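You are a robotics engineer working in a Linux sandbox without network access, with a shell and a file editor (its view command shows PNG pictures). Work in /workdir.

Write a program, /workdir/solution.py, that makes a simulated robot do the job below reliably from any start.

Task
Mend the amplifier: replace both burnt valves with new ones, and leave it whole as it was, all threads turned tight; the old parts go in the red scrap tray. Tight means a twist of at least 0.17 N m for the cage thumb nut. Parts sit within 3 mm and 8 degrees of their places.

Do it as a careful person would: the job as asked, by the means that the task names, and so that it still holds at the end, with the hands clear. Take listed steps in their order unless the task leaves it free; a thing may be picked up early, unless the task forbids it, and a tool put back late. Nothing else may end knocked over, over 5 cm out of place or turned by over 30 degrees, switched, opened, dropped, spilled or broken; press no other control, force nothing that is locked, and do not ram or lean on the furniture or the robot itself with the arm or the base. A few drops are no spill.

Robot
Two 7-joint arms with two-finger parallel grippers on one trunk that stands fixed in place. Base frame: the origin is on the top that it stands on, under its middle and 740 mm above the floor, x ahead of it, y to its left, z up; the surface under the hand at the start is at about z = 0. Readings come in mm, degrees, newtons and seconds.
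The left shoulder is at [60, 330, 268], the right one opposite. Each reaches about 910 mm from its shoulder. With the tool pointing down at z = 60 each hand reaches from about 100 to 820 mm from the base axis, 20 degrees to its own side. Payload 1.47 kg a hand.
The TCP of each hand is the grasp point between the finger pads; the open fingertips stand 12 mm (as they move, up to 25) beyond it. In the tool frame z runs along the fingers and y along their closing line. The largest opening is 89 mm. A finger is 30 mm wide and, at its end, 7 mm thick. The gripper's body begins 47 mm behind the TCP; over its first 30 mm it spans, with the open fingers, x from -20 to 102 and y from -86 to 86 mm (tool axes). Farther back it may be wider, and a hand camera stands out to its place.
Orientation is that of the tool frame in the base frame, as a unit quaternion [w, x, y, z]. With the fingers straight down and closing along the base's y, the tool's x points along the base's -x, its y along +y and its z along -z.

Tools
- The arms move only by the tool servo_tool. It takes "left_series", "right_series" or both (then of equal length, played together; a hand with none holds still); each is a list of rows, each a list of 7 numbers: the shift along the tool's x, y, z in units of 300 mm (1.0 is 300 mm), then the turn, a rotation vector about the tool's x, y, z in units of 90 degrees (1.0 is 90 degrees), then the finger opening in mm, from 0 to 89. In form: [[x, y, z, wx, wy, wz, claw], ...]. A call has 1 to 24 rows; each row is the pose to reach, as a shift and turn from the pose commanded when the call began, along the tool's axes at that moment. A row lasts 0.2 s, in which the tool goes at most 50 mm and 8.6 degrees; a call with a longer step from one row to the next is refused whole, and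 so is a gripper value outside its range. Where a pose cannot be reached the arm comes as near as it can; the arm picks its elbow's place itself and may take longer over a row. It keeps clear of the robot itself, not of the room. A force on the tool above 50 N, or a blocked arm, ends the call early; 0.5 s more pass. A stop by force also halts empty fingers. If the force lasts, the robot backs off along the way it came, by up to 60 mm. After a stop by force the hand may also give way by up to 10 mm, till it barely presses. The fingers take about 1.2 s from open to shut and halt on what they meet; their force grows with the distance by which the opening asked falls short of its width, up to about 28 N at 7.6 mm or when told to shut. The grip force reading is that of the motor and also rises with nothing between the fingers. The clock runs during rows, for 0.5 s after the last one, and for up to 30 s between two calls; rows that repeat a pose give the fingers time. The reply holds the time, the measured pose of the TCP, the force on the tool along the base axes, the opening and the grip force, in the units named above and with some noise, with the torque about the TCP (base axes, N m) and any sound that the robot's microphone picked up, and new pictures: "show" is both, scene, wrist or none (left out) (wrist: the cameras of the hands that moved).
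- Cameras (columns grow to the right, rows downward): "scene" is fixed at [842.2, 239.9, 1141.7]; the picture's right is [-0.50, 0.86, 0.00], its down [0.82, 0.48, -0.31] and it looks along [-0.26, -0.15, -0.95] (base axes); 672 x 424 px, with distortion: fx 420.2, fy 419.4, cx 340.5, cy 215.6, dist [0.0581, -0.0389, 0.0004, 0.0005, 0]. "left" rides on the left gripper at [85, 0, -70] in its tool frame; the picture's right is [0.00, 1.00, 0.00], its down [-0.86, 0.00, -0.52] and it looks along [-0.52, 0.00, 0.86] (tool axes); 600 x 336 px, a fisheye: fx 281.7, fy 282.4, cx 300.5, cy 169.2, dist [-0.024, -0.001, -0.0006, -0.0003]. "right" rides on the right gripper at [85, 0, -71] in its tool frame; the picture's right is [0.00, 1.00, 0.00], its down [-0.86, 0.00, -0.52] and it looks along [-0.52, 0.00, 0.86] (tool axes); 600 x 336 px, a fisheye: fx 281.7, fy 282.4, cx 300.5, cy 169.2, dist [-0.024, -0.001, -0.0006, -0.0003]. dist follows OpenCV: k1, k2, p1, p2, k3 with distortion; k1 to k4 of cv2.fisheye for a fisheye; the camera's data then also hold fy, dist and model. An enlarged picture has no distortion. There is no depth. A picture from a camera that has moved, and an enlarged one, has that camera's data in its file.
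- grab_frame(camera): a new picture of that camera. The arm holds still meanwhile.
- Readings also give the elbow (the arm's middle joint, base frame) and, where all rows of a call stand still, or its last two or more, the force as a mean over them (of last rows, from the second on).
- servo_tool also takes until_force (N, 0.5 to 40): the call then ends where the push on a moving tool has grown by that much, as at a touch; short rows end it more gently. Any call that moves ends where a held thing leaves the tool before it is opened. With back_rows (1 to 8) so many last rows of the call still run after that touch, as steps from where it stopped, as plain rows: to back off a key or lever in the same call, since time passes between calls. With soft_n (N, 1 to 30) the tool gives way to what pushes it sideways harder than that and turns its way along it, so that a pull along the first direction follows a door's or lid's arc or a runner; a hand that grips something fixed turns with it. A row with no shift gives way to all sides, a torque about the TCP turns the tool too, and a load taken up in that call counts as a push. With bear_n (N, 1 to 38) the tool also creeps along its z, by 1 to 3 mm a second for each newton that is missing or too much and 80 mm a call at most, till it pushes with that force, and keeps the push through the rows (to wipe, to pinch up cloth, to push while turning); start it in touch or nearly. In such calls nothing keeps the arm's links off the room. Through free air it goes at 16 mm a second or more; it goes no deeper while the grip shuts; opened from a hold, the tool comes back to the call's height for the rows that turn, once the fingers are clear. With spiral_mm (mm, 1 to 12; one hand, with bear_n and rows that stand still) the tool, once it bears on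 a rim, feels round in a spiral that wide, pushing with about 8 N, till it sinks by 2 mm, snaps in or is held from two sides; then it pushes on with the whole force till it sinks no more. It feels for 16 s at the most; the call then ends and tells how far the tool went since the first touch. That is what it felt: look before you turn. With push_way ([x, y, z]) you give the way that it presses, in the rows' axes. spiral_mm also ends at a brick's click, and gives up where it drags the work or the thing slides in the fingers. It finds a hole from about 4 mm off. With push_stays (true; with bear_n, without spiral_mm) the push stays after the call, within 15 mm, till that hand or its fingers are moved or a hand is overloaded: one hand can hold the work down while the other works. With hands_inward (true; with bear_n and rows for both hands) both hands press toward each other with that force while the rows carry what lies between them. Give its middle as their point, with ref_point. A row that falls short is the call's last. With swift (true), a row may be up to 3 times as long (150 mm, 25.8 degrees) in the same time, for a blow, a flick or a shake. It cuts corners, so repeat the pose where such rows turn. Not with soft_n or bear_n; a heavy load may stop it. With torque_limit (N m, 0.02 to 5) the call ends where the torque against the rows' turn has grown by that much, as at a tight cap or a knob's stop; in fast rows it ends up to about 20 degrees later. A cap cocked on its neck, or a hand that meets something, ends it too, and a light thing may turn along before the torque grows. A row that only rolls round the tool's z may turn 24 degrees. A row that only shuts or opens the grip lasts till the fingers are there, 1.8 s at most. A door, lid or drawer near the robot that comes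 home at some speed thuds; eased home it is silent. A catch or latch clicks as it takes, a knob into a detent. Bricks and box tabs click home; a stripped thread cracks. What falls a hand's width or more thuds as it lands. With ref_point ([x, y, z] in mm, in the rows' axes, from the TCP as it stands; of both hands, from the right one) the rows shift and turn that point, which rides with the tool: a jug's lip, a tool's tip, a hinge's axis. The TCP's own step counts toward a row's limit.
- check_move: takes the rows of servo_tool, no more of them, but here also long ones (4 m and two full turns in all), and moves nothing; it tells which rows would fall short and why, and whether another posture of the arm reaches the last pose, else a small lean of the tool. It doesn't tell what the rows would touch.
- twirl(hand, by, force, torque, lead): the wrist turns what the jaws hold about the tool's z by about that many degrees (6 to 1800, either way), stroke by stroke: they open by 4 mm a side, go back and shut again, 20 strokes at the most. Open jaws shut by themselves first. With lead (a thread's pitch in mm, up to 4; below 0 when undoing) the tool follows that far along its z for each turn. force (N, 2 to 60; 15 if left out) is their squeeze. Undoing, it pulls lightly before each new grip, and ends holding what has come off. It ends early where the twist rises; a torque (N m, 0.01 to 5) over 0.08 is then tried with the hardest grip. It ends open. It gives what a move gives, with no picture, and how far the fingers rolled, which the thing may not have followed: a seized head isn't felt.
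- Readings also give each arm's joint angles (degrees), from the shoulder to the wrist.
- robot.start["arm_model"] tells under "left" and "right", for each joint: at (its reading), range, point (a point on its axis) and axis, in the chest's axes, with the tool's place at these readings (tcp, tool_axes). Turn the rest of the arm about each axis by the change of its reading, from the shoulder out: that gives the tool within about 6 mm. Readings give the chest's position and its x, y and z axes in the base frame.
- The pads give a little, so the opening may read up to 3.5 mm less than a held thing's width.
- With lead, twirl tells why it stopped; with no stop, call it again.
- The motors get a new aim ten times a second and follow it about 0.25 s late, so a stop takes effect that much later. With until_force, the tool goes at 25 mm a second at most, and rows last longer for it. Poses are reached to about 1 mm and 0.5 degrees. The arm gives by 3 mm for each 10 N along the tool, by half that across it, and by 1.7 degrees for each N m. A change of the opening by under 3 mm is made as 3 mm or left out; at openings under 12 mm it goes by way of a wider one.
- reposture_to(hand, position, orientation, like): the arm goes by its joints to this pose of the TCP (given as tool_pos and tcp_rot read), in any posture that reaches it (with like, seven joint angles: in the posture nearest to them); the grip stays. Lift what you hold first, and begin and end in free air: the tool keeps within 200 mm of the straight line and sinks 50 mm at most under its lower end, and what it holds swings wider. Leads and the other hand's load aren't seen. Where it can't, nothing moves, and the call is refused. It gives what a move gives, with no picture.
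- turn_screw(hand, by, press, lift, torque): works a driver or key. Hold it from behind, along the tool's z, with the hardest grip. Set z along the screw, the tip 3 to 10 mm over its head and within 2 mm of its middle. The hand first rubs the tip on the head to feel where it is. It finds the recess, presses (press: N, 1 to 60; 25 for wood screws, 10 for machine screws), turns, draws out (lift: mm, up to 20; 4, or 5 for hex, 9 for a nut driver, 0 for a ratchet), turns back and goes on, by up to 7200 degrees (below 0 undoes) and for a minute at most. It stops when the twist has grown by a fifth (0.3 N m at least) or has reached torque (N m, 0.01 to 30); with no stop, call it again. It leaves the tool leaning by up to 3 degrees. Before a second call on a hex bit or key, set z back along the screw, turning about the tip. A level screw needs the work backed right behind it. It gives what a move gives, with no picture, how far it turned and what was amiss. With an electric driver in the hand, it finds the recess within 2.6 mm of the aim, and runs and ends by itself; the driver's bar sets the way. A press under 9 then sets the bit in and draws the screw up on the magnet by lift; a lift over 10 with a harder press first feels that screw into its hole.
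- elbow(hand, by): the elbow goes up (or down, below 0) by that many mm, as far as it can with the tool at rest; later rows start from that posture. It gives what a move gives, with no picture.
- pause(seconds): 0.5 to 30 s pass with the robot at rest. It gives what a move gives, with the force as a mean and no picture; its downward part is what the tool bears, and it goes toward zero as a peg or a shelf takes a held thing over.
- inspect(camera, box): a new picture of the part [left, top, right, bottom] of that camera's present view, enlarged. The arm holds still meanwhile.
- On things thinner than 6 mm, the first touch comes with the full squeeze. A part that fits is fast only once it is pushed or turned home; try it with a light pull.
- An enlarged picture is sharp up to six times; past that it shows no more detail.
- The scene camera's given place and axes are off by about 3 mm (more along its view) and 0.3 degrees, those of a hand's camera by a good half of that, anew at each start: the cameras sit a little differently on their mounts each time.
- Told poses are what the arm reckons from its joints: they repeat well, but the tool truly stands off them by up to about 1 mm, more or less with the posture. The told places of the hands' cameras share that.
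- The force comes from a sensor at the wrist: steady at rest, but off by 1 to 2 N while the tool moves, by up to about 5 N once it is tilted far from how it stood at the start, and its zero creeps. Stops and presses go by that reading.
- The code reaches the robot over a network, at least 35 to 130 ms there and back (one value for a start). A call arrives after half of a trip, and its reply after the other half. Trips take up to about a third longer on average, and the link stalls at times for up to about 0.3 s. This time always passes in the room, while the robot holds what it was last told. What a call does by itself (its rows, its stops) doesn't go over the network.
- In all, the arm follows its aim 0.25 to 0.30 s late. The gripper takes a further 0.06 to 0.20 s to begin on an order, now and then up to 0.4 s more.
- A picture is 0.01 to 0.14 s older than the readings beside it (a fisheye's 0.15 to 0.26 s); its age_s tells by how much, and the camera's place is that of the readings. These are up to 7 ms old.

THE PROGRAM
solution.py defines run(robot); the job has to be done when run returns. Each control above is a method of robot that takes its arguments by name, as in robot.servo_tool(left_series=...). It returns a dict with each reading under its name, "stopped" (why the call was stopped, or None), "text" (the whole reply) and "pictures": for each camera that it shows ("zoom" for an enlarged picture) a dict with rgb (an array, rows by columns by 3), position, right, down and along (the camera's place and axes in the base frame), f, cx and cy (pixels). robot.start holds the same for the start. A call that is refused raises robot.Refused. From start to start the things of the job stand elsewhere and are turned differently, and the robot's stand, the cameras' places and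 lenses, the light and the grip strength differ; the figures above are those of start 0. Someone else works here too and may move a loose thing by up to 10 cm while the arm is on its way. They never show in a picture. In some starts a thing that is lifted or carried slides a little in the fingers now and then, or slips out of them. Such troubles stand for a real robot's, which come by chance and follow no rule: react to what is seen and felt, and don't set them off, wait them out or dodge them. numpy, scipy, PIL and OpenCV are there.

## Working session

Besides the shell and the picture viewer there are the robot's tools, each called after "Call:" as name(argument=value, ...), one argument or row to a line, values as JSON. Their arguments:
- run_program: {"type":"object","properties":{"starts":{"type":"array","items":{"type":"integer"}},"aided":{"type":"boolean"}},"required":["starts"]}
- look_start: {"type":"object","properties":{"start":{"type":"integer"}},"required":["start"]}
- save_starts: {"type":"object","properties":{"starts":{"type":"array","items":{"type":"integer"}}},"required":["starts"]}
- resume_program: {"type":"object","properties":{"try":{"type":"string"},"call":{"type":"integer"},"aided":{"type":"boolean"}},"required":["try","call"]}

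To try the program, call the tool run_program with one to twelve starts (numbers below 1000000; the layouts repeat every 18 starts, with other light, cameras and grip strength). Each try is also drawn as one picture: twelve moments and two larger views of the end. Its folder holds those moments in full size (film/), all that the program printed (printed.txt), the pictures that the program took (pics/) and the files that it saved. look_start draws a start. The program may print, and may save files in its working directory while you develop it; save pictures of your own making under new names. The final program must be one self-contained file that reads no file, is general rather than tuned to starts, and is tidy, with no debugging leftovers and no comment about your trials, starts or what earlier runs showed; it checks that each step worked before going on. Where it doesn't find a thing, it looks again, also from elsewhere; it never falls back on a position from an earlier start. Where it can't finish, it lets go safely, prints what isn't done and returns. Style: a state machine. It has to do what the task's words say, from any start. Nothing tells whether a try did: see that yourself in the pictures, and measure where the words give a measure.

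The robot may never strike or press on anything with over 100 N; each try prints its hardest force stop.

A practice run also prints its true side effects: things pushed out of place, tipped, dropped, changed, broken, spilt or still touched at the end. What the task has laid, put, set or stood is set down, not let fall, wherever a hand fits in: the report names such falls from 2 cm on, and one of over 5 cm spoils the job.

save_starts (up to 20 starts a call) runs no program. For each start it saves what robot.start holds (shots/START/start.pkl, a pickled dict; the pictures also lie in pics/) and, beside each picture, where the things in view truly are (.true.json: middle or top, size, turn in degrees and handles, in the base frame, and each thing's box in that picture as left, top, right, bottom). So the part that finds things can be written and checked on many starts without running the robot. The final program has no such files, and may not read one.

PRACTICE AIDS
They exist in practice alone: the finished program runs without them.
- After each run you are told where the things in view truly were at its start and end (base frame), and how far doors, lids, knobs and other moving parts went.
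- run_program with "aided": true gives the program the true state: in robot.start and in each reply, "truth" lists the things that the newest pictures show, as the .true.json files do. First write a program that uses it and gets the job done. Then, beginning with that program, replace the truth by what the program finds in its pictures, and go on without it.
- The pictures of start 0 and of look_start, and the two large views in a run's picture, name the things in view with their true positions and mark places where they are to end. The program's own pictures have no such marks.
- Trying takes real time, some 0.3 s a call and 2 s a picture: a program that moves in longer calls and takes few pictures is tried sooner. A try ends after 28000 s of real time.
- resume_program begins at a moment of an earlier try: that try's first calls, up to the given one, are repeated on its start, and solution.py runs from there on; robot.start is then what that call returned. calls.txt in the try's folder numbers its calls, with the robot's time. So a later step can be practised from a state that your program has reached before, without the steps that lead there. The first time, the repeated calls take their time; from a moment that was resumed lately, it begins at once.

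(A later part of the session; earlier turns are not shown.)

```bash
cd /workdir; cat src/f_things.py src/g_room.py
```

```text
# ---------------------------------------------------------------- the things of the job
# The amplifier's frame lies on the table under the middle of the cage, x along it, the arrows toward -y.

DECK, SOCKET_TOP, STUD_TOP, TRANSFORMER_TOP = 50.0, 54.0, 153.0, 110.0
CAGE_HEIGHT, NUT_HEIGHT, BLOCK_HEIGHT, TRAY_FLOOR = 92.5, 12.0, 23.0, 3.0
POST_X, SOCKET_X, HOLE_X = 68.0, 26.0, 37.0
CAGE_TOP = DECK + CAGE_HEIGHT


def cage_pattern(floor):
    top = floor + CAGE_HEIGHT
    return [(spots(both(0, 16, 32, 48), (-17, 0, 17), top) + spots(both(79), both(21), top), "red", 3),
            (spots(both(100, 115), (-15, 0, 15), top) + spots(both(0, 35, 70), both(42), top), "red", -2)]


def on_leaflet(*places):
    return [(across, -96 + 136 * z / 265, z) for across, z in places]


AMPLIFIER_PATTERN = [(spots(both(116, 139, 162), (15, 33), TRANSFORMER_TOP), "dark", 2),
                     (spots(both(0, 20, 40, 60, 70), (-62, -52), DECK), "pale", -1),
                     (spots(both(26), [-36], DECK), "yellow", 0.3),
                     (spots(both(100, 115), (-65, -50, -35), DECK), "pale", 0.5),
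                     (spots(both(139), (-28, 76), TRANSFORMER_TOP) + spots(both(186), (15, 33), TRANSFORMER_TOP)
                      + spots(both(0, 40), (45, 65), DECK), "dark", -1)]
TRAY_PATTERN = [(spots(both(0, 30, 64), both(0, 45, 89), 15), "red", 1),
                (spots(both(88), both(0, 40, 80), 15) + spots(both(0, 28, 56), both(113), 15), "red", -1)]
BLOCK_PATTERN = [(spots(both(0, 18, 50, 69), both(29), BLOCK_HEIGHT) + spots(both(0, 66), [0], BLOCK_HEIGHT), "wood", 1),
                 (spots(both(0, 30, 60), both(45), BLOCK_HEIGHT) + spots(both(85), both(0, 22), BLOCK_HEIGHT),
                  "wood", -1)]
LEAFLET_PATTERN = [(on_leaflet((-42, 80), (43, 72), (85, 72), (181, 72), (-20, 50), (15, 50), (131, 44),
                               (-182, 190), (-90, 180)), "dark", 1),
                   (on_leaflet((-12, 80), (10, 80), (122, 62), (144, 62), (134, 198)), "red", 1),
                   (on_leaflet(*((x, z) for x in (-138, -40, 0, 40, 100, 165) for z in (16, 110)), (63, 72), (-65, 72)),
                    "pale", 1)]


def nut_pattern(floor):
    top = floor + NUT_HEIGHT
    return [(ring(8, 8, top), "yellow", 1), (ring(24, 12, top), "yellow", -1)]


def amplifier_boxes(pose):
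    boxes = [box(pose, both(180), (-75, 75), (0, DECK)), box(pose, both(70), (-89, -75), (12, 38))]
    for side in (-1, 1):
        boxes += [box(pose, (side * 109, side * 169), (9, 39), (DECK, TRANSFORMER_TOP)),
                  box(pose, (side * 113, side * 165), (-14, 62), (DECK, 104)),
                  box(pose, (side * 132, side * 158), (-61, -35), (DECK, 100)),
                  box(pose, (side * POST_X - 5, side * POST_X + 5), both(5), (DECK, STUD_TOP))]
    return boxes


def cage_box(pose):
    """The cage's frame lies in the middle of its lower rim."""
    return box(pose, both(84), both(26), (0, CAGE_HEIGHT))


def tray_boxes(pose):
    return [box(pose, both(75), both(100), (0, TRAY_FLOOR))] + [
        wall for side in (-1, 1) for wall in (box(pose, (side * 71, side * 75), both(100), (0, 30)),
                                              box(pose, both(75), (side * 96, side * 100), (0, 30)))]


def block_boxes(pose):
    return [box(pose, both(75), both(35), (0, BLOCK_HEIGHT))]


def leaflet_boxes(pose):
    board = pose * Pose((0, -96, 0), turn(EX, -27.2))
    return [box(board, both(215), (-8, 60), (0, 305)), box(pose, both(215), (-100, 100), (0, 10))]


def amplifier_outline(caged):
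    rows = [oblong_edge(-180, 180, -75, 75, DECK, 0, 12), oblong_edge(-75, 75, -68, -47, DECK, 1),
            oblong_edge(109, 169, 9, 39, TRANSFORMER_TOP), oblong_edge(-169, -109, 9, 39, TRANSFORMER_TOP)]
    if caged:
        rows.append(oblong_edge(-84, 84, -26, 26, CAGE_TOP))
    else:
        rows += [round_edge(vec(x, 0, SOCKET_TOP), 15, 0, 20) for x in both(SOCKET_X)]
    return lambda eye: np.vstack(rows)


def socket_outline(eye):
    holes = [round_edge(8.73 * level(22.5 + 45 * k), 1.4, 1, 8) for k in range(8)]
    keyed = round_edge(np.zeros(3), 4.3, 1, 32)
    return np.vstack(holes + [keyed[keyed[:, 0] < 3.8], round_edge(np.zeros(3), 14.3, 0, 24)])


def nut_outline(eye):
    """The nut's frame lies in the middle of its lower face."""
    top = np.vstack([round_edge(EZ * NUT_HEIGHT, 11.7, 0, 64), round_edge(EZ * NUT_HEIGHT, 3.3, 0, 24)])
    sides = lathe_edges([(0, 11.8), (NUT_HEIGHT, 11.8)], eye)
    return np.vstack([top, sides[sides[:, 2] < NUT_HEIGHT - 0.1]])


def stud_outline(eye):
    """The stud's frame is that of a nut that sits on it."""
    top = STUD_TOP - CAGE_TOP
    sides = lathe_edges([(0, 3), (top - 1.5, 3), (top, 2)], eye, 0, 0.6)
    return np.vstack([round_edge(EZ * top, 2, 0, 24), sides[(sides[:, 2] > 1) & (sides[:, 2] < top - 0.1)]])


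def cage_outline(eye):
    holes = [round_edge(vec(x, 0, CAGE_HEIGHT), 3.7, 0, 24) for x in both(POST_X)]
    return np.vstack(holes + [oblong_edge(-84, 84, -26, 26, CAGE_HEIGHT, 0, 3)])


def block_outline(eye):
    return np.vstack([oblong_edge(-75, 75, -35, 35, BLOCK_HEIGHT, -1, 4)]
                     + [round_edge(vec(x, 0, BLOCK_HEIGHT), 10.5, 1, 16) for x in both(HOLE_X)])


def tray_outline(eye):
    return oblong_edge(-75, 75, -100, 100, 30, 0, 10)


# A valve's frame lies in its middle, z toward its top, x toward its stripe.
VALVE_TIP, VALVE_BASE, VALVE_TOP = -44.0, -20.0, 44.0
LYING_HEIGHT, STANDING_HEIGHT, SEATED_HEIGHT = 15.3, 54.0, 84.0
# Heights on a valve, how far to either side, the tint and its weight.
VALVE_TINTS = [((-26, -20, -14), 10, "black", 3), ((-38,), 1, "dark", 1), ((2, 10, 18), 6, "dark", 1),
               ((10, 18, 36), 8, "black", -1), ((-56, -62), 4, "dark", -1)]


def valve_outline(eye):
    toward = unit(eye * (1, 1, 0))
    base = lathe_edges([(-30.2, 15.8), (-10.5, 15.8)], eye, 1)
    glass = lathe_edges([(-7, 14.3), (29, 14.3), (39, 12.2), (40.7, 12.1), (44.6, 6)], eye, 0, 2.0)
    rings = np.vstack([round_edge(EZ * z, r, 0, 40) for z, r in ((-10, 15.2), (27, 12.5), (40.7, 12.0))])
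    rows = [base[(base[:, 2] < -10.6) | (base[:, 6:9] @ toward > -4)], glass[glass[:, 2] > -6.9],
            rings[rings[:, 6:9] @ toward > 0.3]]
    if eye[2] > VALVE_TOP + 0.3 * math.hypot(eye[0], eye[1]):
        rows.append(round_edge(EZ * 44.6, 6, 0, 24))
    if eye[2] < 0.5 * math.hypot(eye[0], eye[1]):
        spigot = lathe_edges([(-43.7, 3.4), (-40, 3.9)], eye, 1, 1.0)
        rows.append(spigot[spigot[:, 2] < -40.5])
    return np.vstack(rows)


def resting_valve(slope, floor):
    """A valve on a floor, its base over the origin, its axis along x and raised by the slope, its own x upward."""
    R = axes_from(turn(EY, -slope) @ EX, EZ)
    rise = math.sin(math.radians(slope))
    height = max(16 * math.cos(math.radians(slope)) + 10 * max(rise, 0), 24 * rise + 4)
    return Pose(EZ * (floor + height) - R[:, 2] * VALVE_BASE, R)


def base_pattern(floor):
    """The black base of a valve that rests on that floor."""
    return [(ring(4, 4, floor + 18) + ring(10, 8, floor + 18), "black", 2), (ring(30, 12, floor + 18), "black", -1)]


def valve_colours(views, pose, heights, half_width, screens=()):
    """The colours that show across a valve at these heights."""
    colours = []
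    for view in views:
        side = unit(np.cross(pose.R[:, 2], view.pose.p - pose.p))
        points = pose(np.outer(heights, EZ))[:, None] + np.outer(np.linspace(-half_width, half_width, 5), side)
        uv, seen = view.sees(points, screens)
        colours.append(sample(view.colours(1.2, pose.p), uv[seen]))
    return np.vstack(colours)


def valve_likeness(views, pose, screens):
    """How well the tints on a fitted valve suit it, from -1 to 1."""
    total = 0.0
    for heights, half_width, tint, weight in VALVE_TINTS:
        matches = 2 * tint_of(valve_colours(views, pose, heights, half_width, screens), tint) - 1
        total += weight * matches.sum() / max(len(matches), 1)
    return total / sum(abs(weight) for *_, weight in VALVE_TINTS)


def looks_burnt(views, pose):
    """Whether a valve's glass is brown."""
    r, g, b = valve_colours(views, pose, (0, 6, 12, 18, 24), 10).T + 0.03
    return bool(np.count_nonzero((r - b) / g > 0.3) > 0.55 * len(g))


def fit_loose_valve(views, near, screens):
    """The pose of a valve that lies or leans, clear of the screens, with its base about over that point; or None."""
    poses = [flat_pose(near[0], near[1], yaw) * resting_valve(slope, near[2])
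             for slope, step in ((-2, 8), (20, 10), (38, 12), (54, 15)) for yaw in range(0, 360, step)]
    shifts = np.array(spots(np.arange(-15, 16, 2.5), np.arange(-15, 16, 2.5), 0))
    spine = np.outer((-28, -12, 0, 15, 30), EZ)
    merits = scan_outline(views, valve_outline, poses, shifts, 1.5, screens)
    merits -= distance_to(screens, np.array([pose(spine) for pose in poses])[:, None] + shifts[:, None]).min(-1) < 0
    guesses, results = [], []
    for k in np.argsort(-merits.max(1)):
        if len(guesses) < 6 and all(angle_between(poses[k].R[:, 2], other.R[:, 2]) > 22 for other in guesses):
            guesses.append(poses[k].moved(shifts[merits[k].argmax()]))
    for guess in guesses:
        fit = fit_outline(views, valve_outline, guess, [3, 3, 3, 7, 7, 0], screens)
        if fit.support > 0.52 and fit.seen > 0.35 and distance_to(screens, fit.pose(spine)).min() > 5:
            results.append((fit.support + 0.4 * valve_likeness(views, fit.pose, screens), fit.pose))
    merit, pose = max(results, key=lambda result: result[0], default=(0, None))
    return pose if merit > 0.55 else None


def stripe_turned(views, pose, screens=()):
    """The valve's pose with its x toward the stripe, and how clearly the stripe shows."""
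    angles = np.arange(0, 360, 2)
    radial = np.array([level(angle) for angle in angles])
    heights = np.r_[np.arange(-28, -11, 2), np.arange(-6, 25, 3)]
    points = pose(radial[:, None] * np.where(heights < -10, 16.2, 15.0)[:, None] + np.outer(heights, EZ))
    found, looked = np.zeros(len(angles)), np.full(len(angles), 4.0)
    for view in views:
        uv, seen = view.sees(points, screens)
        facing = ramp(radial @ unit(pose.inverse()(view.pose.p) * (1, 1, 0)), 0.25, 0.5)[:, None] * seen
        found += (tint_of(sample(view.colours(0.3, pose.p), uv), "yellow") * facing).sum(1)
        looked += facing.sum(1)
    share = found / looked
    inner, outer = (ndimage.uniform_filter1d(share, width, mode="wrap") for width in (7, 21))
    peak = int(np.argmax(inner - outer))
    near = np.arange(peak - 7, peak + 8)
    weights = np.maximum(share[near % len(angles)] - 0.3 * inner[peak], 1e-6)
    return pose * flat_pose(0, 0, 2 * np.average(near, weights=weights)), 1.5 * (inner - outer)[peak]


# ---------------------------------------------------------------- the table's state, and room to move in

FLOOR_STEP = 6.0
EXTENTS = {"nut": (both(12.5), both(12.5), (0, NUT_HEIGHT)),
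           "cage": (both(84), both(26), (0, CAGE_HEIGHT)),
           "valve": (both(14), both(14), (VALVE_TIP, VALVE_TOP))}
# For each kind of part: its outline, and the height and radius of a ball that holds what shows of it.
LOOKS = {"nut": (nut_outline, NUT_HEIGHT, 26), "cage": (cage_outline, CAGE_HEIGHT, 95), "valve": (valve_outline, 0, 48)}
PATTERNS = {"nut": (nut_pattern, [0]), "cage": (cage_pattern, np.arange(0, 180, 4)), "valve": (base_pattern, [0])}
ON_SEAT = ("fitted", "started", "mended")


class Part:
    """A nut, the cage or a valve.

    Its state is fitted (on its seat, to come off), held, loose, stray (a nut on top of something), standing (a valve
    on end), missing, lost, scrapped, started (on its seat, not yet fast) or mended (on its seat for good). rise is how far
    it stands above its seat, pose where it was last known to be, hold its pose in the frame of the tool that has it."""

    def __init__(self, kind, name, state, seat=None):
        self.kind, self.name, self.state, self.seat = kind, name, state, seat
        self.pose = self.hold = self.width = None
        self.rise, self.misses, self.rolls = 0.0, 0, 0

    def box(self, pose):
        return box(pose, *EXTENTS[self.kind])

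    def points(self, pose):
        _, low, high = self.box(pose)
        return pose(low + (high - low) * BOX_LATTICE)


class Room:
    """Where everything stands."""

    def __init__(self):
        self.amplifier = self.tray = self.block = self.leaflet = None
        self.floor = self.floor_cells = None
        self.posts = [flat_pose(x, 0, 0, CAGE_TOP) for x in both(POST_X)]
        self.nuts = [Part("nut", "thumb nut", "fitted", seat) for seat in self.posts]
        self.cage = Part("cage", "cage", "fitted", flat_pose(0, 0, 0, DECK))
        self.sockets = [flat_pose(x, 0, -90, SEATED_HEIGHT) for x in both(SOCKET_X)]
        self.burnt = [Part("valve", "burnt valve", "fitted", seat) for seat in self.sockets]
        self.new = [Part("valve", "new valve", "missing") for _ in self.sockets]
        self.parts = self.nuts + [self.cage] + self.burnt + self.new

    def where(self, part):
        """The pose of a part that is in no hand, or None."""
        if part.state in ON_SEAT:
            return self.amplifier and (self.amplifier * part.seat).moved(EZ * part.rise)
        return None if part.state in ("held", "missing", "lost") else part.pose

    def free_seats(self, part):
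        """The empty seats that would take the part."""
        seats = {"nut": self.posts, "cage": [self.cage.seat], "valve": self.sockets}[part.kind]
        return [seat for seat in seats if not any(other.seat is seat and other.state in ON_SEAT for other in self.parts)]

    def in_tray(self, point):
        return bool(np.all(np.abs(self.tray.inverse()(point)[:2]) < (66, 91)))

    def part_boxes(self, without=None):
        return [part.box(self.where(part)) for part in self.parts if part is not without and self.where(part)]

    def boxes(self, without=None):
        things = ((self.amplifier, amplifier_boxes), (self.tray, tray_boxes), (self.block, block_boxes),
                  (self.leaflet, leaflet_boxes))
        return [item for pose, shape in things if pose for item in shape(pose)] + self.part_boxes(without)

    def boxes_above(self, height, without=None):
        return [item for item in self.boxes(without) if max(item[0](np.array(item[1:]))[:, 2]) > height]

    def clearance(self, poses, points, without=None):
        """For each tool pose, how near its points come to a thing or the table."""
        world = np.array([pose(points) for pose in poses])
        low, high = world.min((0, 1)), world.max((0, 1))
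        middle = ((low + high) / 2)[None]
        near = [item for item in self.boxes(without) if distance_to([item], middle)[0] < norm(high - low) / 2 + 40]
        return np.minimum(distance_to(near, world), world[..., 2]).min(1)

    def furnish(self, views):
        """Finds the amplifier, the tray, the valve block and the leaflet. Tells whether all were found."""
        plan, caged = Plan(views, (520, 0), (320, 600), 6.0), self.cage.state in ON_SEAT
        self.leaflet = Plan(views, (300, 0), (220, 450), 6.0).locate(LEAFLET_PATTERN, np.arange(40, 140, 3))[0][1]
        things = (("amplifier", AMPLIFIER_PATTERN + (cage_pattern(DECK) if caged else []), 360, amplifier_outline(caged)),
                  ("tray", TRAY_PATTERN, 180, tray_outline), ("block", BLOCK_PATTERN, 180, block_outline))
        for name, pattern, yaws, outline in things:
            for merit, guess in plan.locate(pattern, np.arange(0, yaws, 4), 2, 100):
                near = fit_outline(views[-4:], outline, guess, [13, 13, 0, 0, 0, 5], fine=2.0).pose
                fits = [(fit_outline([view], outline, near, [4, 4, 0, 0, 0, 2], fine=1.0), view) for view in views[-4:]]
                fits = [(fit.support * fit.seen + (0.3 if view.tool else 0), fit.pose) for fit, view in fits
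                        if fit.support * fit.seen > 0.4]
                if fits and merit > 0.2:
                    setattr(self, name, max(fits, key=lambda fit: fit[0])[1])
                    break
            else:
                return False
        return True

    def map_floor(self, views):
        """Notes where bare table shows between the things that stand on it."""
        plan = Plan(views, (500, 0), (400, 650), FLOOR_STEP, self.boxes())
        match, seen = plan.tints(0.0, "table")
        bare = ndimage.binary_closing((match * seen).sum(0) > 0.4 * seen.sum(0), iterations=1)
        cells = plan.cells(0.0)
        corners = [pose(low + (high - low) * BOX_LATTICE) for pose, low, high in self.boxes()]
        corners = np.vstack(corners + [[(60, 330, 0), (60, -330, 0)]])[:, :2]
        between = spatial.Delaunay(corners).find_simplex(cells[..., :2]) >= 0
        self.floor, self.floor_cells = bare & ndimage.binary_dilation(between, iterations=5), cells

    def vacate(self, part, pose):
        """Notes that a part has left that place."""
        self.floor |= distance_to([part.box(pose)], self.floor_cells + EZ * 10) < 25

    def floor_room(self, reserved=()):
        """A function that tells how far bare table reaches round each of some points."""
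        bare, corner = self.floor.copy(), self.floor_cells[0, 0]
        for lift in (3, 25):
            bare &= distance_to(self.boxes() + list(reserved), self.floor_cells + EZ * lift) > FLOOR_STEP / 2
        room = ndimage.distance_transform_edt(np.pad(bare, 1))[1:-1, 1:-1] * FLOOR_STEP
        return lambda points: ndimage.map_coordinates(room, np.moveaxis(points - corner, -1, 0)[:2] / FLOOR_STEP, order=1)

    def floor_under(self, point):
        """The height of the level surface on which a thing with its middle there rests."""
        floors = [floor for floor in (TRAY_FLOOR, BLOCK_HEIGHT, DECK, TRANSFORMER_TOP, CAGE_TOP)
                  if floor < point[2] - 5 and self.bears(vec(point[0], point[1], floor))]
        return max(floors, default=0.0)

    def bears(self, point):
        """Whether that point lies on an open, level surface."""
        things = self.boxes(self.cage) if self.cage.state not in ON_SEAT else self.boxes()
        below, above = distance_to(things, np.array([point - EZ, point + 1.2 * EZ]))
        return above > 0 and (point[2] == 0 or below < 0)

    def likely_places(self, kind, views, centre, half):
        """Where the views may show a loose part of that kind, the likeliest first: poses on the floors under them."""
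        pattern, yaws = PATTERNS[kind]
        places = []
        for floor in (0.0,) if kind == "cage" else (0.0, TRAY_FLOOR, BLOCK_HEIGHT, DECK, TRANSFORMER_TOP, CAGE_TOP):
            plan = Plan(views, centre, half, 3.0 if kind == "nut" else 4.0, self.boxes_above(max(floor + 5, 35)))
            for merit, pose in plan.locate(pattern(floor), yaws, 20, 30):
                place = pose.moved(EZ * floor)
                if merit > 0.1 and self.bears(place.p) and distance_to(self.boxes(), place(EZ * 16)[None])[0] > 7:
                    far, high = max(0, norm(pose.p - plan.centre) - 120), floor > BLOCK_HEIGHT
                    places.append((merit - far / 600 - 0.25 * high, place))
        return [pose for _, pose in sorted(places, key=lambda place: -place[0])]


def valve_grips(valve):
    """Ways to take a valve that lies or leans: (cost, use, tool pose, the valve's width there).

    The use is passing for a firm grip that leaves the top free for the other hand, else firm or pinch."""
    upright = Pose(valve.p, axes_from(valve.R[:, 2], EZ))
    slope = 90 - angle_between(valve.R[:, 2], EZ)
    pitches = (0,) if slope < 10 else (slope, slope - 15, slope + 15, slope - 30)
    grips = []
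    for along, tilt, depth, pitch, side in itertools.product((-22, -18, -14, -6, 4, 12, 20), range(-32, 33, 8),
                                                             (12, 9, 6, 3, 0), pitches, (1, -1)):
        width = 32 if along < 0 else 29
        axes = turn(EZ, tilt) @ turn(EY, -pitch) @ axes_from(-EX, -side * EZ)
        tool = upright * Pose(EZ * along, axes).advanced(depth - fingertip(width))
        use = "pinch" if depth < 6 else "passing" if side > 0 and pitch == 0 and along <= -14 else "firm"
        cost = abs(tilt) / 12 + (12 - depth) / 3 + abs(along + 18) / 8 + abs(pitch - slope) / 15
        grips.append((cost, use, tool, width))
    return grips
```

```bash
cd /workdir; cat src/h_hand.py
```

```text
# ---------------------------------------------------------------- a hand that knows the room

NUT_GRIP, CAGE_GRIP, VALVE_GRIP = 27.5, 85.0, 32.0
NUT_WIDTH, CAGE_WIDTH, GLASS_WIDTH = 24.8, 52.0, 28.8
STRIPE_SIDES = (55, -55, 70, -70, 90, -90, 120, -120)
LOW_FLIGHT, ROLL, WIDE_GAPE, NARROW_GAPE = 110.0, 21.0, 46.0, 39.0


def from_above(pose, height, side):
    """The tool on a part's axis at that height, its camera turned by side from the part's x."""
    return pose * Pose(EZ * height, pointing_down(side))


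def rolled_for(hold):
    """The turn about a held valve's axis that brings the hand to the side of its x."""
    return flat_pose(0, 0, -heading(hold.R.T @ vec(0.3, 0, -1)))


class Hand(Arm):
    """An arm that finds its way round the things, looks at them, takes them and lets them go."""

    def __init__(self, link, side, room):
        super().__init__(link, side)
        self.room, self.other = room, None
        self.home = Pose((420, 380 if side == "left" else -380, 360), pointing_down(0))

    # ---- finding ways

    def outward(self, point):
        return heading(point - self.chain.shoulder)

    def span(self, point):
        return norm((point - self.chain.shoulder)[:2])

    def easiest(self, point, sides):
        """The camera's headings, those first that leave the wrist most room."""
        return sorted(sides, key=lambda side: abs(wrap(side - self.outward(point))))

    def skin(self, claw):
        if self.load:
            return np.vstack([gripper_points(self.load.width), self.load.points(self.load.hold)])
        return gripper_points(claw)

    def load_boxes(self):
        return [self.load.box(self.pose * self.load.hold)] if self.load else []

    def reaches(self, *poses):
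        """Whether the tool gets from its home through these poses with the wrist off its stop."""
        start, joints, tall = self.aim, self.joints, self.room.boxes_above(LOW_FLIGHT - 5)
        for pose in (self.home, *poses):
            course = self.course(pose, start, joints, tall)
            if course is None or abs(course[1][6]) > self.chain.high[6] - 12:
                return False
            start, joints = pose, course[1]
        return True

    def is_clear(self, poses, skin):
        """Whether a way keeps off the things, the other arm and whatever else lies on the table."""
        poses = [a.toward(b, share) for a, b in zip(poses, poses[1:]) for share in (0, 0.33, 0.67)] + poses[-1:]
        world = np.array([pose(skin) for pose in poses])
        other = self.other.shape() + self.other.load_boxes()
        gaps = np.minimum(self.room.clearance(poses, skin), distance_to(other, world).min(1))
        heights = world[..., 2].min(1)
        gap, height = 22.0, LOW_FLIGHT
        for end in (0, -1):
            away = np.linalg.norm((world - world[end])[..., :2], axis=-1).max(1)
            gap = np.minimum(gap, gaps[end] - 2 + 0.2 * away)
            height = np.minimum(height, heights[end] - 10 + np.maximum(0, away - 60))
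        return bool(np.all((gaps >= gap) & (heights >= height)))

    def way_to(self, goal, skin):
        """The poses on a clear way to the goal, straight or over the things; or None."""
        tall = self.room.boxes_above(LOW_FLIGHT - 5)
        for height in (0, 150, 200, 250, 300, 370):
            raised = [pose.moved(EZ * (height - pose.p[2])) for pose in (self.aim, goal) if pose.p[2] < height - 10]
            if height and not raised:
                continue
            poses, joints = [self.aim], self.joints
            for station in raised + [goal]:
                course = self.course(station, poses[-1], joints, tall)
                if course is None:
                    break
                poses, joints = poses + course[0] + course[0][-1:], course[1]
            else:
                if self.is_clear(poses, skin):
                    return poses
        return None

    # ---- moving

    def try_flight(self, goal, claw=None):
        """Goes to the goal through free air, slowly where it sinks low. Tells whether there was a way."""
        claw = self.claw if claw is None or self.load else claw
        if max(self.aim.gap(goal)) < 0.5 and claw == self.claw:
            return True
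        skin = self.skin(max(claw, self.claw))
        poses = self.way_to(goal, skin)
        if poses is None:
            return False
        rows = []
        for a, b in zip(poses, poses[1:] + poses[-1:]):
            sinks = b.p[2] < a.p[2] - 5 and b(skin)[:, 2].min() < LOW_FLIGHT - 10
            rows += self.line(a, b, claw, 16 if sinks else 50, 25)
        stopped = self.play(rows, swift=True)
        self.check_load()
        if stopped:
            raise Setback(f"the {self.side} hand was stopped on its way: {stopped}")
        if max(self.pose.gap(goal)) > 3:
            self.aim = self.pose
            self.move(goal, rest=1)
        return max(self.pose.gap(goal)) < 4

    def fly(self, goal, claw=None):
        if not (self.try_flight(goal, claw) or self.try_flight(self.home, claw) and self.try_flight(goal, claw)):
            raise Setback(f"the {self.side} hand finds no way to {goal.p.round()}")

    def raise_elbow(self):
        """Raises the elbow if it has sunk to one side."""
        if abs(self.joints[2]) > 35:
            self.link.call("elbow", hand=self.side, by=200)
            self.aim = self.pose

    def go_home(self):
        if max(self.aim.gap(self.home)) > 3:
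            self.fly(self.home, 89)
            self.raise_elbow()

    def move(self, *poses, **options):
        """A straight move that is to meet nothing."""
        stopped = self.go(*poses, **options)
        self.check_load()
        if stopped:
            raise Setback(f"the {self.side} hand was stopped: {stopped}")

    def feel(self, goal, force, step=5.0):
        """A slow straight move. Tells whether it met something."""
        stopped = self.go(goal, step=step, until_force=force)
        self.check_load()
        return bool(stopped)

    def grope(self, force, spiral):
        """Feels round with the load for a way in, and comes back to the middle if there is none."""
        start, way = self.aim, [float(v) for v in self.aim.R.T @ -EZ]
        stopped = self.play([(start, self.claw)] * 2, bear_n=force, push_way=way, spiral_mm=spiral)
        self.check_load()
        if not stopped:
            self.move(start.moved(EZ * (self.aim.p - start.p)[2]), step=3)

    def push_down(self, limit, lowest):
        """Pushes down in short steps to a snap, that force or that height, trimming out the arm's sideways give."""
        line, snaps = self.pose, self.link.snaps
        for _ in range(14):
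            here, force = self.pose, self.force
            if self.link.snaps > snaps or force[2] > limit or here.p[2] < lowest:
                break
            trim = (line.p - here.p + 0.15 * force) * (1, 1, 0)
            if self.go(Pose(self.aim.p + trim - 3.5 * EZ, line.R @ here.R.T @ self.aim.R), rest=1):
                break
        self.go(Pose((*line.p[:2], self.pose.p[2]), line.R), step=5)
        self.check_load()

    def line_up(self, goal):
        """Goes to the goal exactly."""
        self.move(goal, step=25)
        self.settle(goal)

    def wind_up(self, direction):
        """Rolls the wrist to the end from which it can turn furthest that way, and returns how far that is."""
        back, forth = self.roll_room()
        self.play(self.rolls(self.aim, (back + 6) if direction > 0 else (forth - 6), self.claw))
        return direction * (forth - back - 12)

    def withdraw(self):
        """Draws back from whatever the fingers are close to."""
        self.grip(self.claw if self.load else max(self.claw, min(89, self.opening + 8)), rest=1)
        near = self.room.amplifier and self.room.clearance([self.aim], self.skin(self.claw))[0] < 25
        if near or norm(self.aim.p - self.other.aim.p) < 200:
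            back = self.aim.advanced(-60)
            free = self.course(back, self.aim, self.joints, self.room.boxes_above(LOW_FLIGHT - 5))
            self.go(back if free else self.aim.moved(EZ * 60), step=10)
        self.check_load()

    # ---- looking

    def try_look(self, point, radius, distance, side=None, slant=18.0):
        """A close-up of the point from about that side, with the tool leaning outward if it is far; or None."""
        outward = self.outward(point)
        side = outward if side is None else side
        for further, swing, lean in itertools.product((0, 70), (0, 35, -35, 70, -70), (0, 15, 30)):
            axes = turn(level(outward - 90), lean) @ pointing_down(side + swing)
            goal = self.camera.vantage(point, axes, distance + further, slant)
            if self.room.clearance([goal], self.skin(89))[0] > 12 and self.try_flight(goal, 89):
                view = self.camera.close_up(point, radius)
                view.screens += self.load_boxes() + self.other.load_boxes()
                return view
        return None

    def look(self, point, radius, distance, side=None, slant=18.0):
        view = self.try_look(point, radius, distance, side, slant)
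        if view is None:
            raise Setback(f"the {self.side} camera gets no view of {point.round()}")
        return view

    def look_round(self, point, radius, distance, swings=(70, -70)):
        """Close-ups from those of several sides that the hand gets to."""
        views = [self.try_look(point, radius, distance, self.outward(point) + swing, 16) for swing in swings]
        return [view for view in views if view]

    def calibrate(self, outline, pose, height, radius, distance):
        """Finds how far the camera sits off its told place, and returns the views that this took."""
        point = pose(EZ * height)
        views = [self.look(point, radius, distance, self.outward(point) + swing, slant)
                 for swing, slant in ((-90, 32), (90, 32), (90, 6))]
        error = mount_error(views, outline, pose, [7, 7, 0, 0, 0, 3], height)
        if error is None:
            raise Setback(f"the {self.side} camera's views do not agree")
        self.camera.error = error
        return [view.placed(view.pose.moved(view.tool.R @ error)) for view in views]

    def sight(self, part, pose, slack):
        """The part's pose as the camera sees it from here, or None if it is not about there."""
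        outline, middle, radius = LOOKS[part.kind]
        view = self.camera.close_up(pose(EZ * middle), radius + 4)
        screens = self.room.boxes(part) if part.kind == "valve" else ()
        fit = fit_outline([view], outline, pose, slack, screens)
        return fit.pose if fit.support > 0.45 else None

    def see_loose(self, part, near, swings=(70, -70)):
        """The pose of a part that lies about at that place of a floor, from close views; or None."""
        room = self.room
        outline, middle, radius = LOOKS[part.kind]
        views = self.look_round(near(EZ * max(middle, 18)), radius + 47, 230, swings)
        if not views:
            return None
        if part.kind != "valve":
            fit = fit_outline(views, outline, near, [8, 8, 0, 0, 0, 6 if part is room.cage else 0])
            return fit.pose if fit.support > 0.55 else None
        floor, screens = near.p[2], room.boxes(part)
        base = Plan(views, near.p, 40, 2.0, room.part_boxes(part)).locate(base_pattern(floor), [0])[0][1].p + EZ * floor
        pose = fit_loose_valve(views, base, screens)
        if pose is None and norm(base - near.p) > 10:
            pose = fit_loose_valve(views, near.p, screens)
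        if pose is None or looks_burnt(views, pose) != (part in room.burnt):
            return None
        if abs(pose.R[2, 2]) > 0.15:
            return pose
        return flat_pose(*pose(EZ * VALVE_BASE)[:2], heading(pose.R[:, 2])) * resting_valve(-2, floor)

    def see_seated(self, part, seat):
        """The pose of a part that sits on that seat or a little above it, from close views; or None."""
        outline, middle, radius = LOOKS[part.kind]
        views, tilt = self.look_round(seat(EZ * (middle + 5)), radius + 15, 200), 4 * (part.kind == "valve")
        if not views:
            return None
        screens = self.room.boxes_above(seat.p[2] + 15, part) if part.kind == "valve" else ()
        fit = fit_outline(views, outline, seat.moved(EZ * 5), [2, 2, 7, tilt, tilt, 0], screens)
        return fit.pose if fit.support > 0.45 else None

    def circle(self, pose, screens, slack):
        """Looks at a valve from over its top at three rolls; returns its pose, x toward its stripe, or None."""
        back, forth = self.roll_room()
        way, views = math.copysign(120, back + forth), []
        for roll in ((back + forth) / 2 - way, way, way):
            rows = self.rolls(self.aim, roll, self.claw)
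            self.play(rows + rows[-1:] * 2)
            views.append(self.camera.close_up(pose.p, 52))
        fit = fit_outline(views, valve_outline, pose, slack, screens)
        pose, clarity = stripe_turned(views, fit.pose, screens)
        return pose if fit.support > 0.4 and clarity > 0.12 else None

    def see_load(self):
        """Measures how the load sits between the fingers, which keep it in their middle plane."""
        part = self.load
        outline, middle, radius = LOOKS[part.kind]
        pivot = part.hold(EZ * middle) * (1, 0, 1)
        axes = axes_from(part.hold.R[:, 2] * (1, 0, 1), part.hold.R[:, 0] * (1, part.kind != "cage", 1))
        held = Pose(pivot, axes).advanced(-middle)
        view = self.camera.close_up(self.pose(pivot), radius)
        view.screens = self.finger_boxes()
        merits = {}
        for shift, tilt in ((2, 3), (6, 12), (12, 25)):
            if max(merits, default=0) < 0.58:
                fit = fit_outline([view], outline, view.tool * held, [shift, 1.5, shift, 0, tilt, 0],
                                  frame=view.tool * Pose(pivot, np.eye(3)))
                merits[fit.support - norm(fit.pose(EZ * middle) - view.tool(pivot)) / 150] = fit.pose
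        self.check_load()
        if max(merits) < 0.42:
            raise Setback(f"the {part.name} is not seen as it should sit in the {self.side} hand")
        part.hold = view.tool.inverse() * merits[max(merits)]

    # ---- choosing grips and places

    def top_grip(self, valve, pose):
        """A grip on a valve's top, and the socket that the hand can plug it into with that grip, if there is one."""
        room, skin = self.room, gripper_points(GLASS_WIDTH + 12)
        sockets = sorted(room.free_seats(valve), key=lambda socket: -self.span((room.amplifier * socket).p))
        for lean, side, socket in itertools.product((0, 14), STRIPE_SIDES, sockets):
            grip = Pose(EZ * VALVE_GRIP, pointing_down(side, lean))
            seated = room.amplifier * socket * grip
            if (room.clearance([seated, pose * grip], skin, valve).min() > 3
                    and self.reaches(seated.moved(EZ * 125), seated) and self.reaches(pose * grip)):
                return pose * grip, socket
        for side in self.easiest(pose.p, pose.yaw + np.arange(0, 360, 30)):
            tool = from_above(pose, VALVE_GRIP, side - pose.yaw)
            if room.clearance([tool], skin, valve)[0] > 3 and self.reaches(tool):
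                return tool, None
        raise Setback(f"the {self.side} hand has no grip on the {valve.name}")

    def lying_grip(self, valve, pose, uses, gape):
        """The best grip of one of these uses on a valve that lies or leans: (tool, width, gape), or None."""
        grips = [grip for grip in valve_grips(pose) if grip[1] in uses]
        if not grips or self.span(pose.p) > 780:
            return None
        gaps = np.min([self.room.clearance([grip[2].advanced(-back) for grip in grips], gripper_points(gape), valve)
                       for back in (0, 12, 50)], 0)
        ranks = sorted((grip[0] - min(gap, 4) / 2, k) for k, (grip, gap) in enumerate(zip(grips, gaps))
                       if gap >= 1.5 + min(valve.misses, 2))
        for _, k in ranks[:60]:
            if self.reaches(grips[k][2].advanced(-60), grips[k][2]):
                return (*grips[k][2:], gape)
        return None

    def rolling_stroke(self, valve, uses):
        """How shut fingertips on top of a valve roll it toward where it can be taken so: (tool, way), or None."""
        pose, room, skin = valve.pose, self.room, gripper_points(12)
        if abs(pose.R[2, 2]) > 0.15 or self.span(pose.p) > 780:
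            return None
        for distance, sign in itertools.product((15, 30, 45), (1, -1)):
            way = sign * unit(np.cross(EZ, pose.R[:, 2]))
            track = np.array([pose(EZ * z) + way * gone for z in (-30, -10, 10, 35) for gone in (10, distance)])
            if (distance_to(room.boxes(valve), track).min() < 13
                    or not self.lying_grip(valve, pose.moved(way * distance), uses, WIDE_GAPE)):
                continue
            sides = self.easiest(pose.p, (heading(way), heading(-way)))
            for side, lean, (along, radius) in itertools.product(sides, (0, 10), ((11, 14.4), (VALVE_BASE, 16))):
                touch = pose(EZ * along) + EZ * radius - way * ROLL / 2
                tool = Pose(touch, pointing_down(side, lean)).advanced(-fingertip(12))
                ends = [tool, tool.moved(way * 2 * ROLL)]
                if room.clearance(ends, skin, valve).min() > 5 and self.reaches(tool.moved(EZ * 40), *ends):
                    return tool, way
        return None

    def parkings(self, part, hold, reserved=()):
        """Poses on bare table for a nut or the cage that the hand reaches with that hold, the best first."""
        room, options = self.room, []
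        (length, _), (width, _), _ = EXTENTS[part.kind]
        cells = room.floor_cells[::2, ::2].reshape(-1, 3)
        floor_room = room.floor_room(reserved)
        cells = cells[floor_room(cells) > width + 10]
        costs = [norm(cell - room.amplifier.p) / 100 + max(0, 280 - norm(cell - room.block.p)) / 30
                 + max(0, self.span(cell) - 600) / 30 for cell in cells]
        for yaw in range(0, 360, 15):
            spine = np.outer(np.linspace(-1, 1, 7) * (length - 0.6 * width), level(yaw))
            spares = floor_room(cells[:, None] + spine).min(1) - width
            side = yaw + hold.inverse().yaw
            options += [(cost - min(spare, 40) / 8 + abs(wrap(side - self.outward(cell))) / 120, *cell[:2], yaw)
                        for cell, cost, spare in zip(cells, costs, spares) if spare > 10]
        skin = gripper_points(2 * width + 24)
        for _, x, y, yaw in sorted(options):
            tool = flat_pose(x, y, yaw) * hold.inverse()
            if (room.clearance([tool.moved(EZ * 15), tool.moved(EZ * 60)], skin).min() > 14
                    and self.reaches(tool.moved(EZ * 90), tool)):
                yield flat_pose(x, y, yaw)

    # ---- taking and letting go

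    def check_load(self):
        part = self.load
        if part and self.opening < part.width - 6:
            part.state, part.pose, self.load = "missing", self.pose * part.hold, None
            raise Setback(f"the {part.name} has slipped out of the {self.side} hand")

    def close_on(self, part, tool, width):
        """Comes in along the tool's axis and shuts on the part."""
        depth, gape = (tool.p - self.aim.p) @ tool.R[:, 2], self.claw
        self.line_up(tool.advanced(-depth))
        before = self.aim
        if self.feel(before.advanced(depth), 5):
            short = (tool.p - self.pose.p) @ tool.R[:, 2]
            if short > 2.5:
                self.go(before)
                raise Setback(f"the {self.side} fingers met something {short:.0f} mm short of the {part.name}")
        self.settle(tool)
        found = self.grip(max(12, width - 14))
        if abs(found - width) > 3.5:
            self.grip(gape)
            self.go(before)
            raise Setback(f"the {self.side} fingers shut to {found:.0f} mm on the {part.name}")

    def carry(self, part, pose):
        """Notes that the part between the fingers, which has that pose, now goes with the hand."""
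        if part.state == "loose":
            self.room.vacate(part, pose)
        part.state, part.rise, part.width, part.hold = "held", 0.0, self.opening, self.pose.inverse() * pose
        self.load, part.rolls = part, 0

    def take(self, part, pose, tool, width):
        self.close_on(part, tool, width)
        self.carry(part, pose)

    def draw_out(self, distance, step):
        """Lifts the load slowly out of its seat, and leaves it there if it does not come."""
        start = self.aim
        stopped = self.go(start.moved(EZ * distance), step=step)
        self.check_load()
        if stopped or self.force[2] < -7:
            name = self.load.name
            self.feel(start, 8)
            self.let_go("missing", 60, 12)
            raise Setback(f"the {name} does not come out")

    def let_go(self, state, back, gape=14):
        """Opens and draws back along the tool's axis."""
        part, self.load = self.load, None
        part.state, part.pose = state, self.pose * part.hold
        self.grip(part.width + gape)
        self.move(self.aim.advanced(-back), step=20)

    def set_down(self, tool, state):
        """Lowers the load until it rests, with the tool about there, and lets go."""
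        self.fly(tool.moved(EZ * 30))
        self.move(tool.moved(EZ * 16), step=8)
        touched = self.feel(tool.moved(-EZ * 12), 2.5)
        if not touched or self.pose.p[2] > tool.p[2] + 12:
            self.move(tool.moved(EZ * 30))
            raise Setback(f"the {self.load.name} does not come to rest where it should")
        self.let_go(state, 45)

    def lay_down(self, options, floor, state, suits=lambda x, y, yaw: True):
        """Lays the held valve on a floor, at the best suitable (cost, x, y, heading of its top) that the hand reaches."""
        valve, room = self.load, self.room
        rolled, skin = rolled_for(valve.hold), gripper_points(valve.width + 14)
        slopes = (28, 36, 45) if abs(valve.hold.R[2, 2]) > 0.8 else (-2, 15, 28)
        options = sorted((cost + slope / 10, x, y, yaw, slope) for cost, x, y, yaw in options for slope in slopes)
        for _, x, y, yaw, slope in options[:3000]:
            tool = flat_pose(x, y, yaw) * resting_valve(slope, floor) * rolled * valve.hold.inverse()
            if (room.clearance([tool.moved(EZ * 3), tool.advanced(-45), tool.moved(EZ * 30)], skin).min() > 4
                    and self.reaches(tool.moved(EZ * 100), tool, tool.advanced(-45)) and suits(x, y, yaw)
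                    and self.try_flight(tool.moved(EZ * 30))):
                self.set_down(tool, state)
                valve.pose = flat_pose(x, y, yaw) * resting_valve(-2, floor)
                return
        raise Setback(f"there is no place to lay the {valve.name}")

    def lower_onto(self, seat, early, force=3):
        """Lowers the load along the seat's axis; tells how far above the seat it meets that force."""
        tool = seat * self.load.hold.inverse()
        self.line_up(tool.moved(EZ * (early + 5)))
        self.feel(self.aim.moved(-EZ * (early + 9)), force, 2.5)
        return self.height_over(seat)

    def height_over(self, seat):
        return (self.pose * self.load.hold).p[2] - seat.p[2]
```

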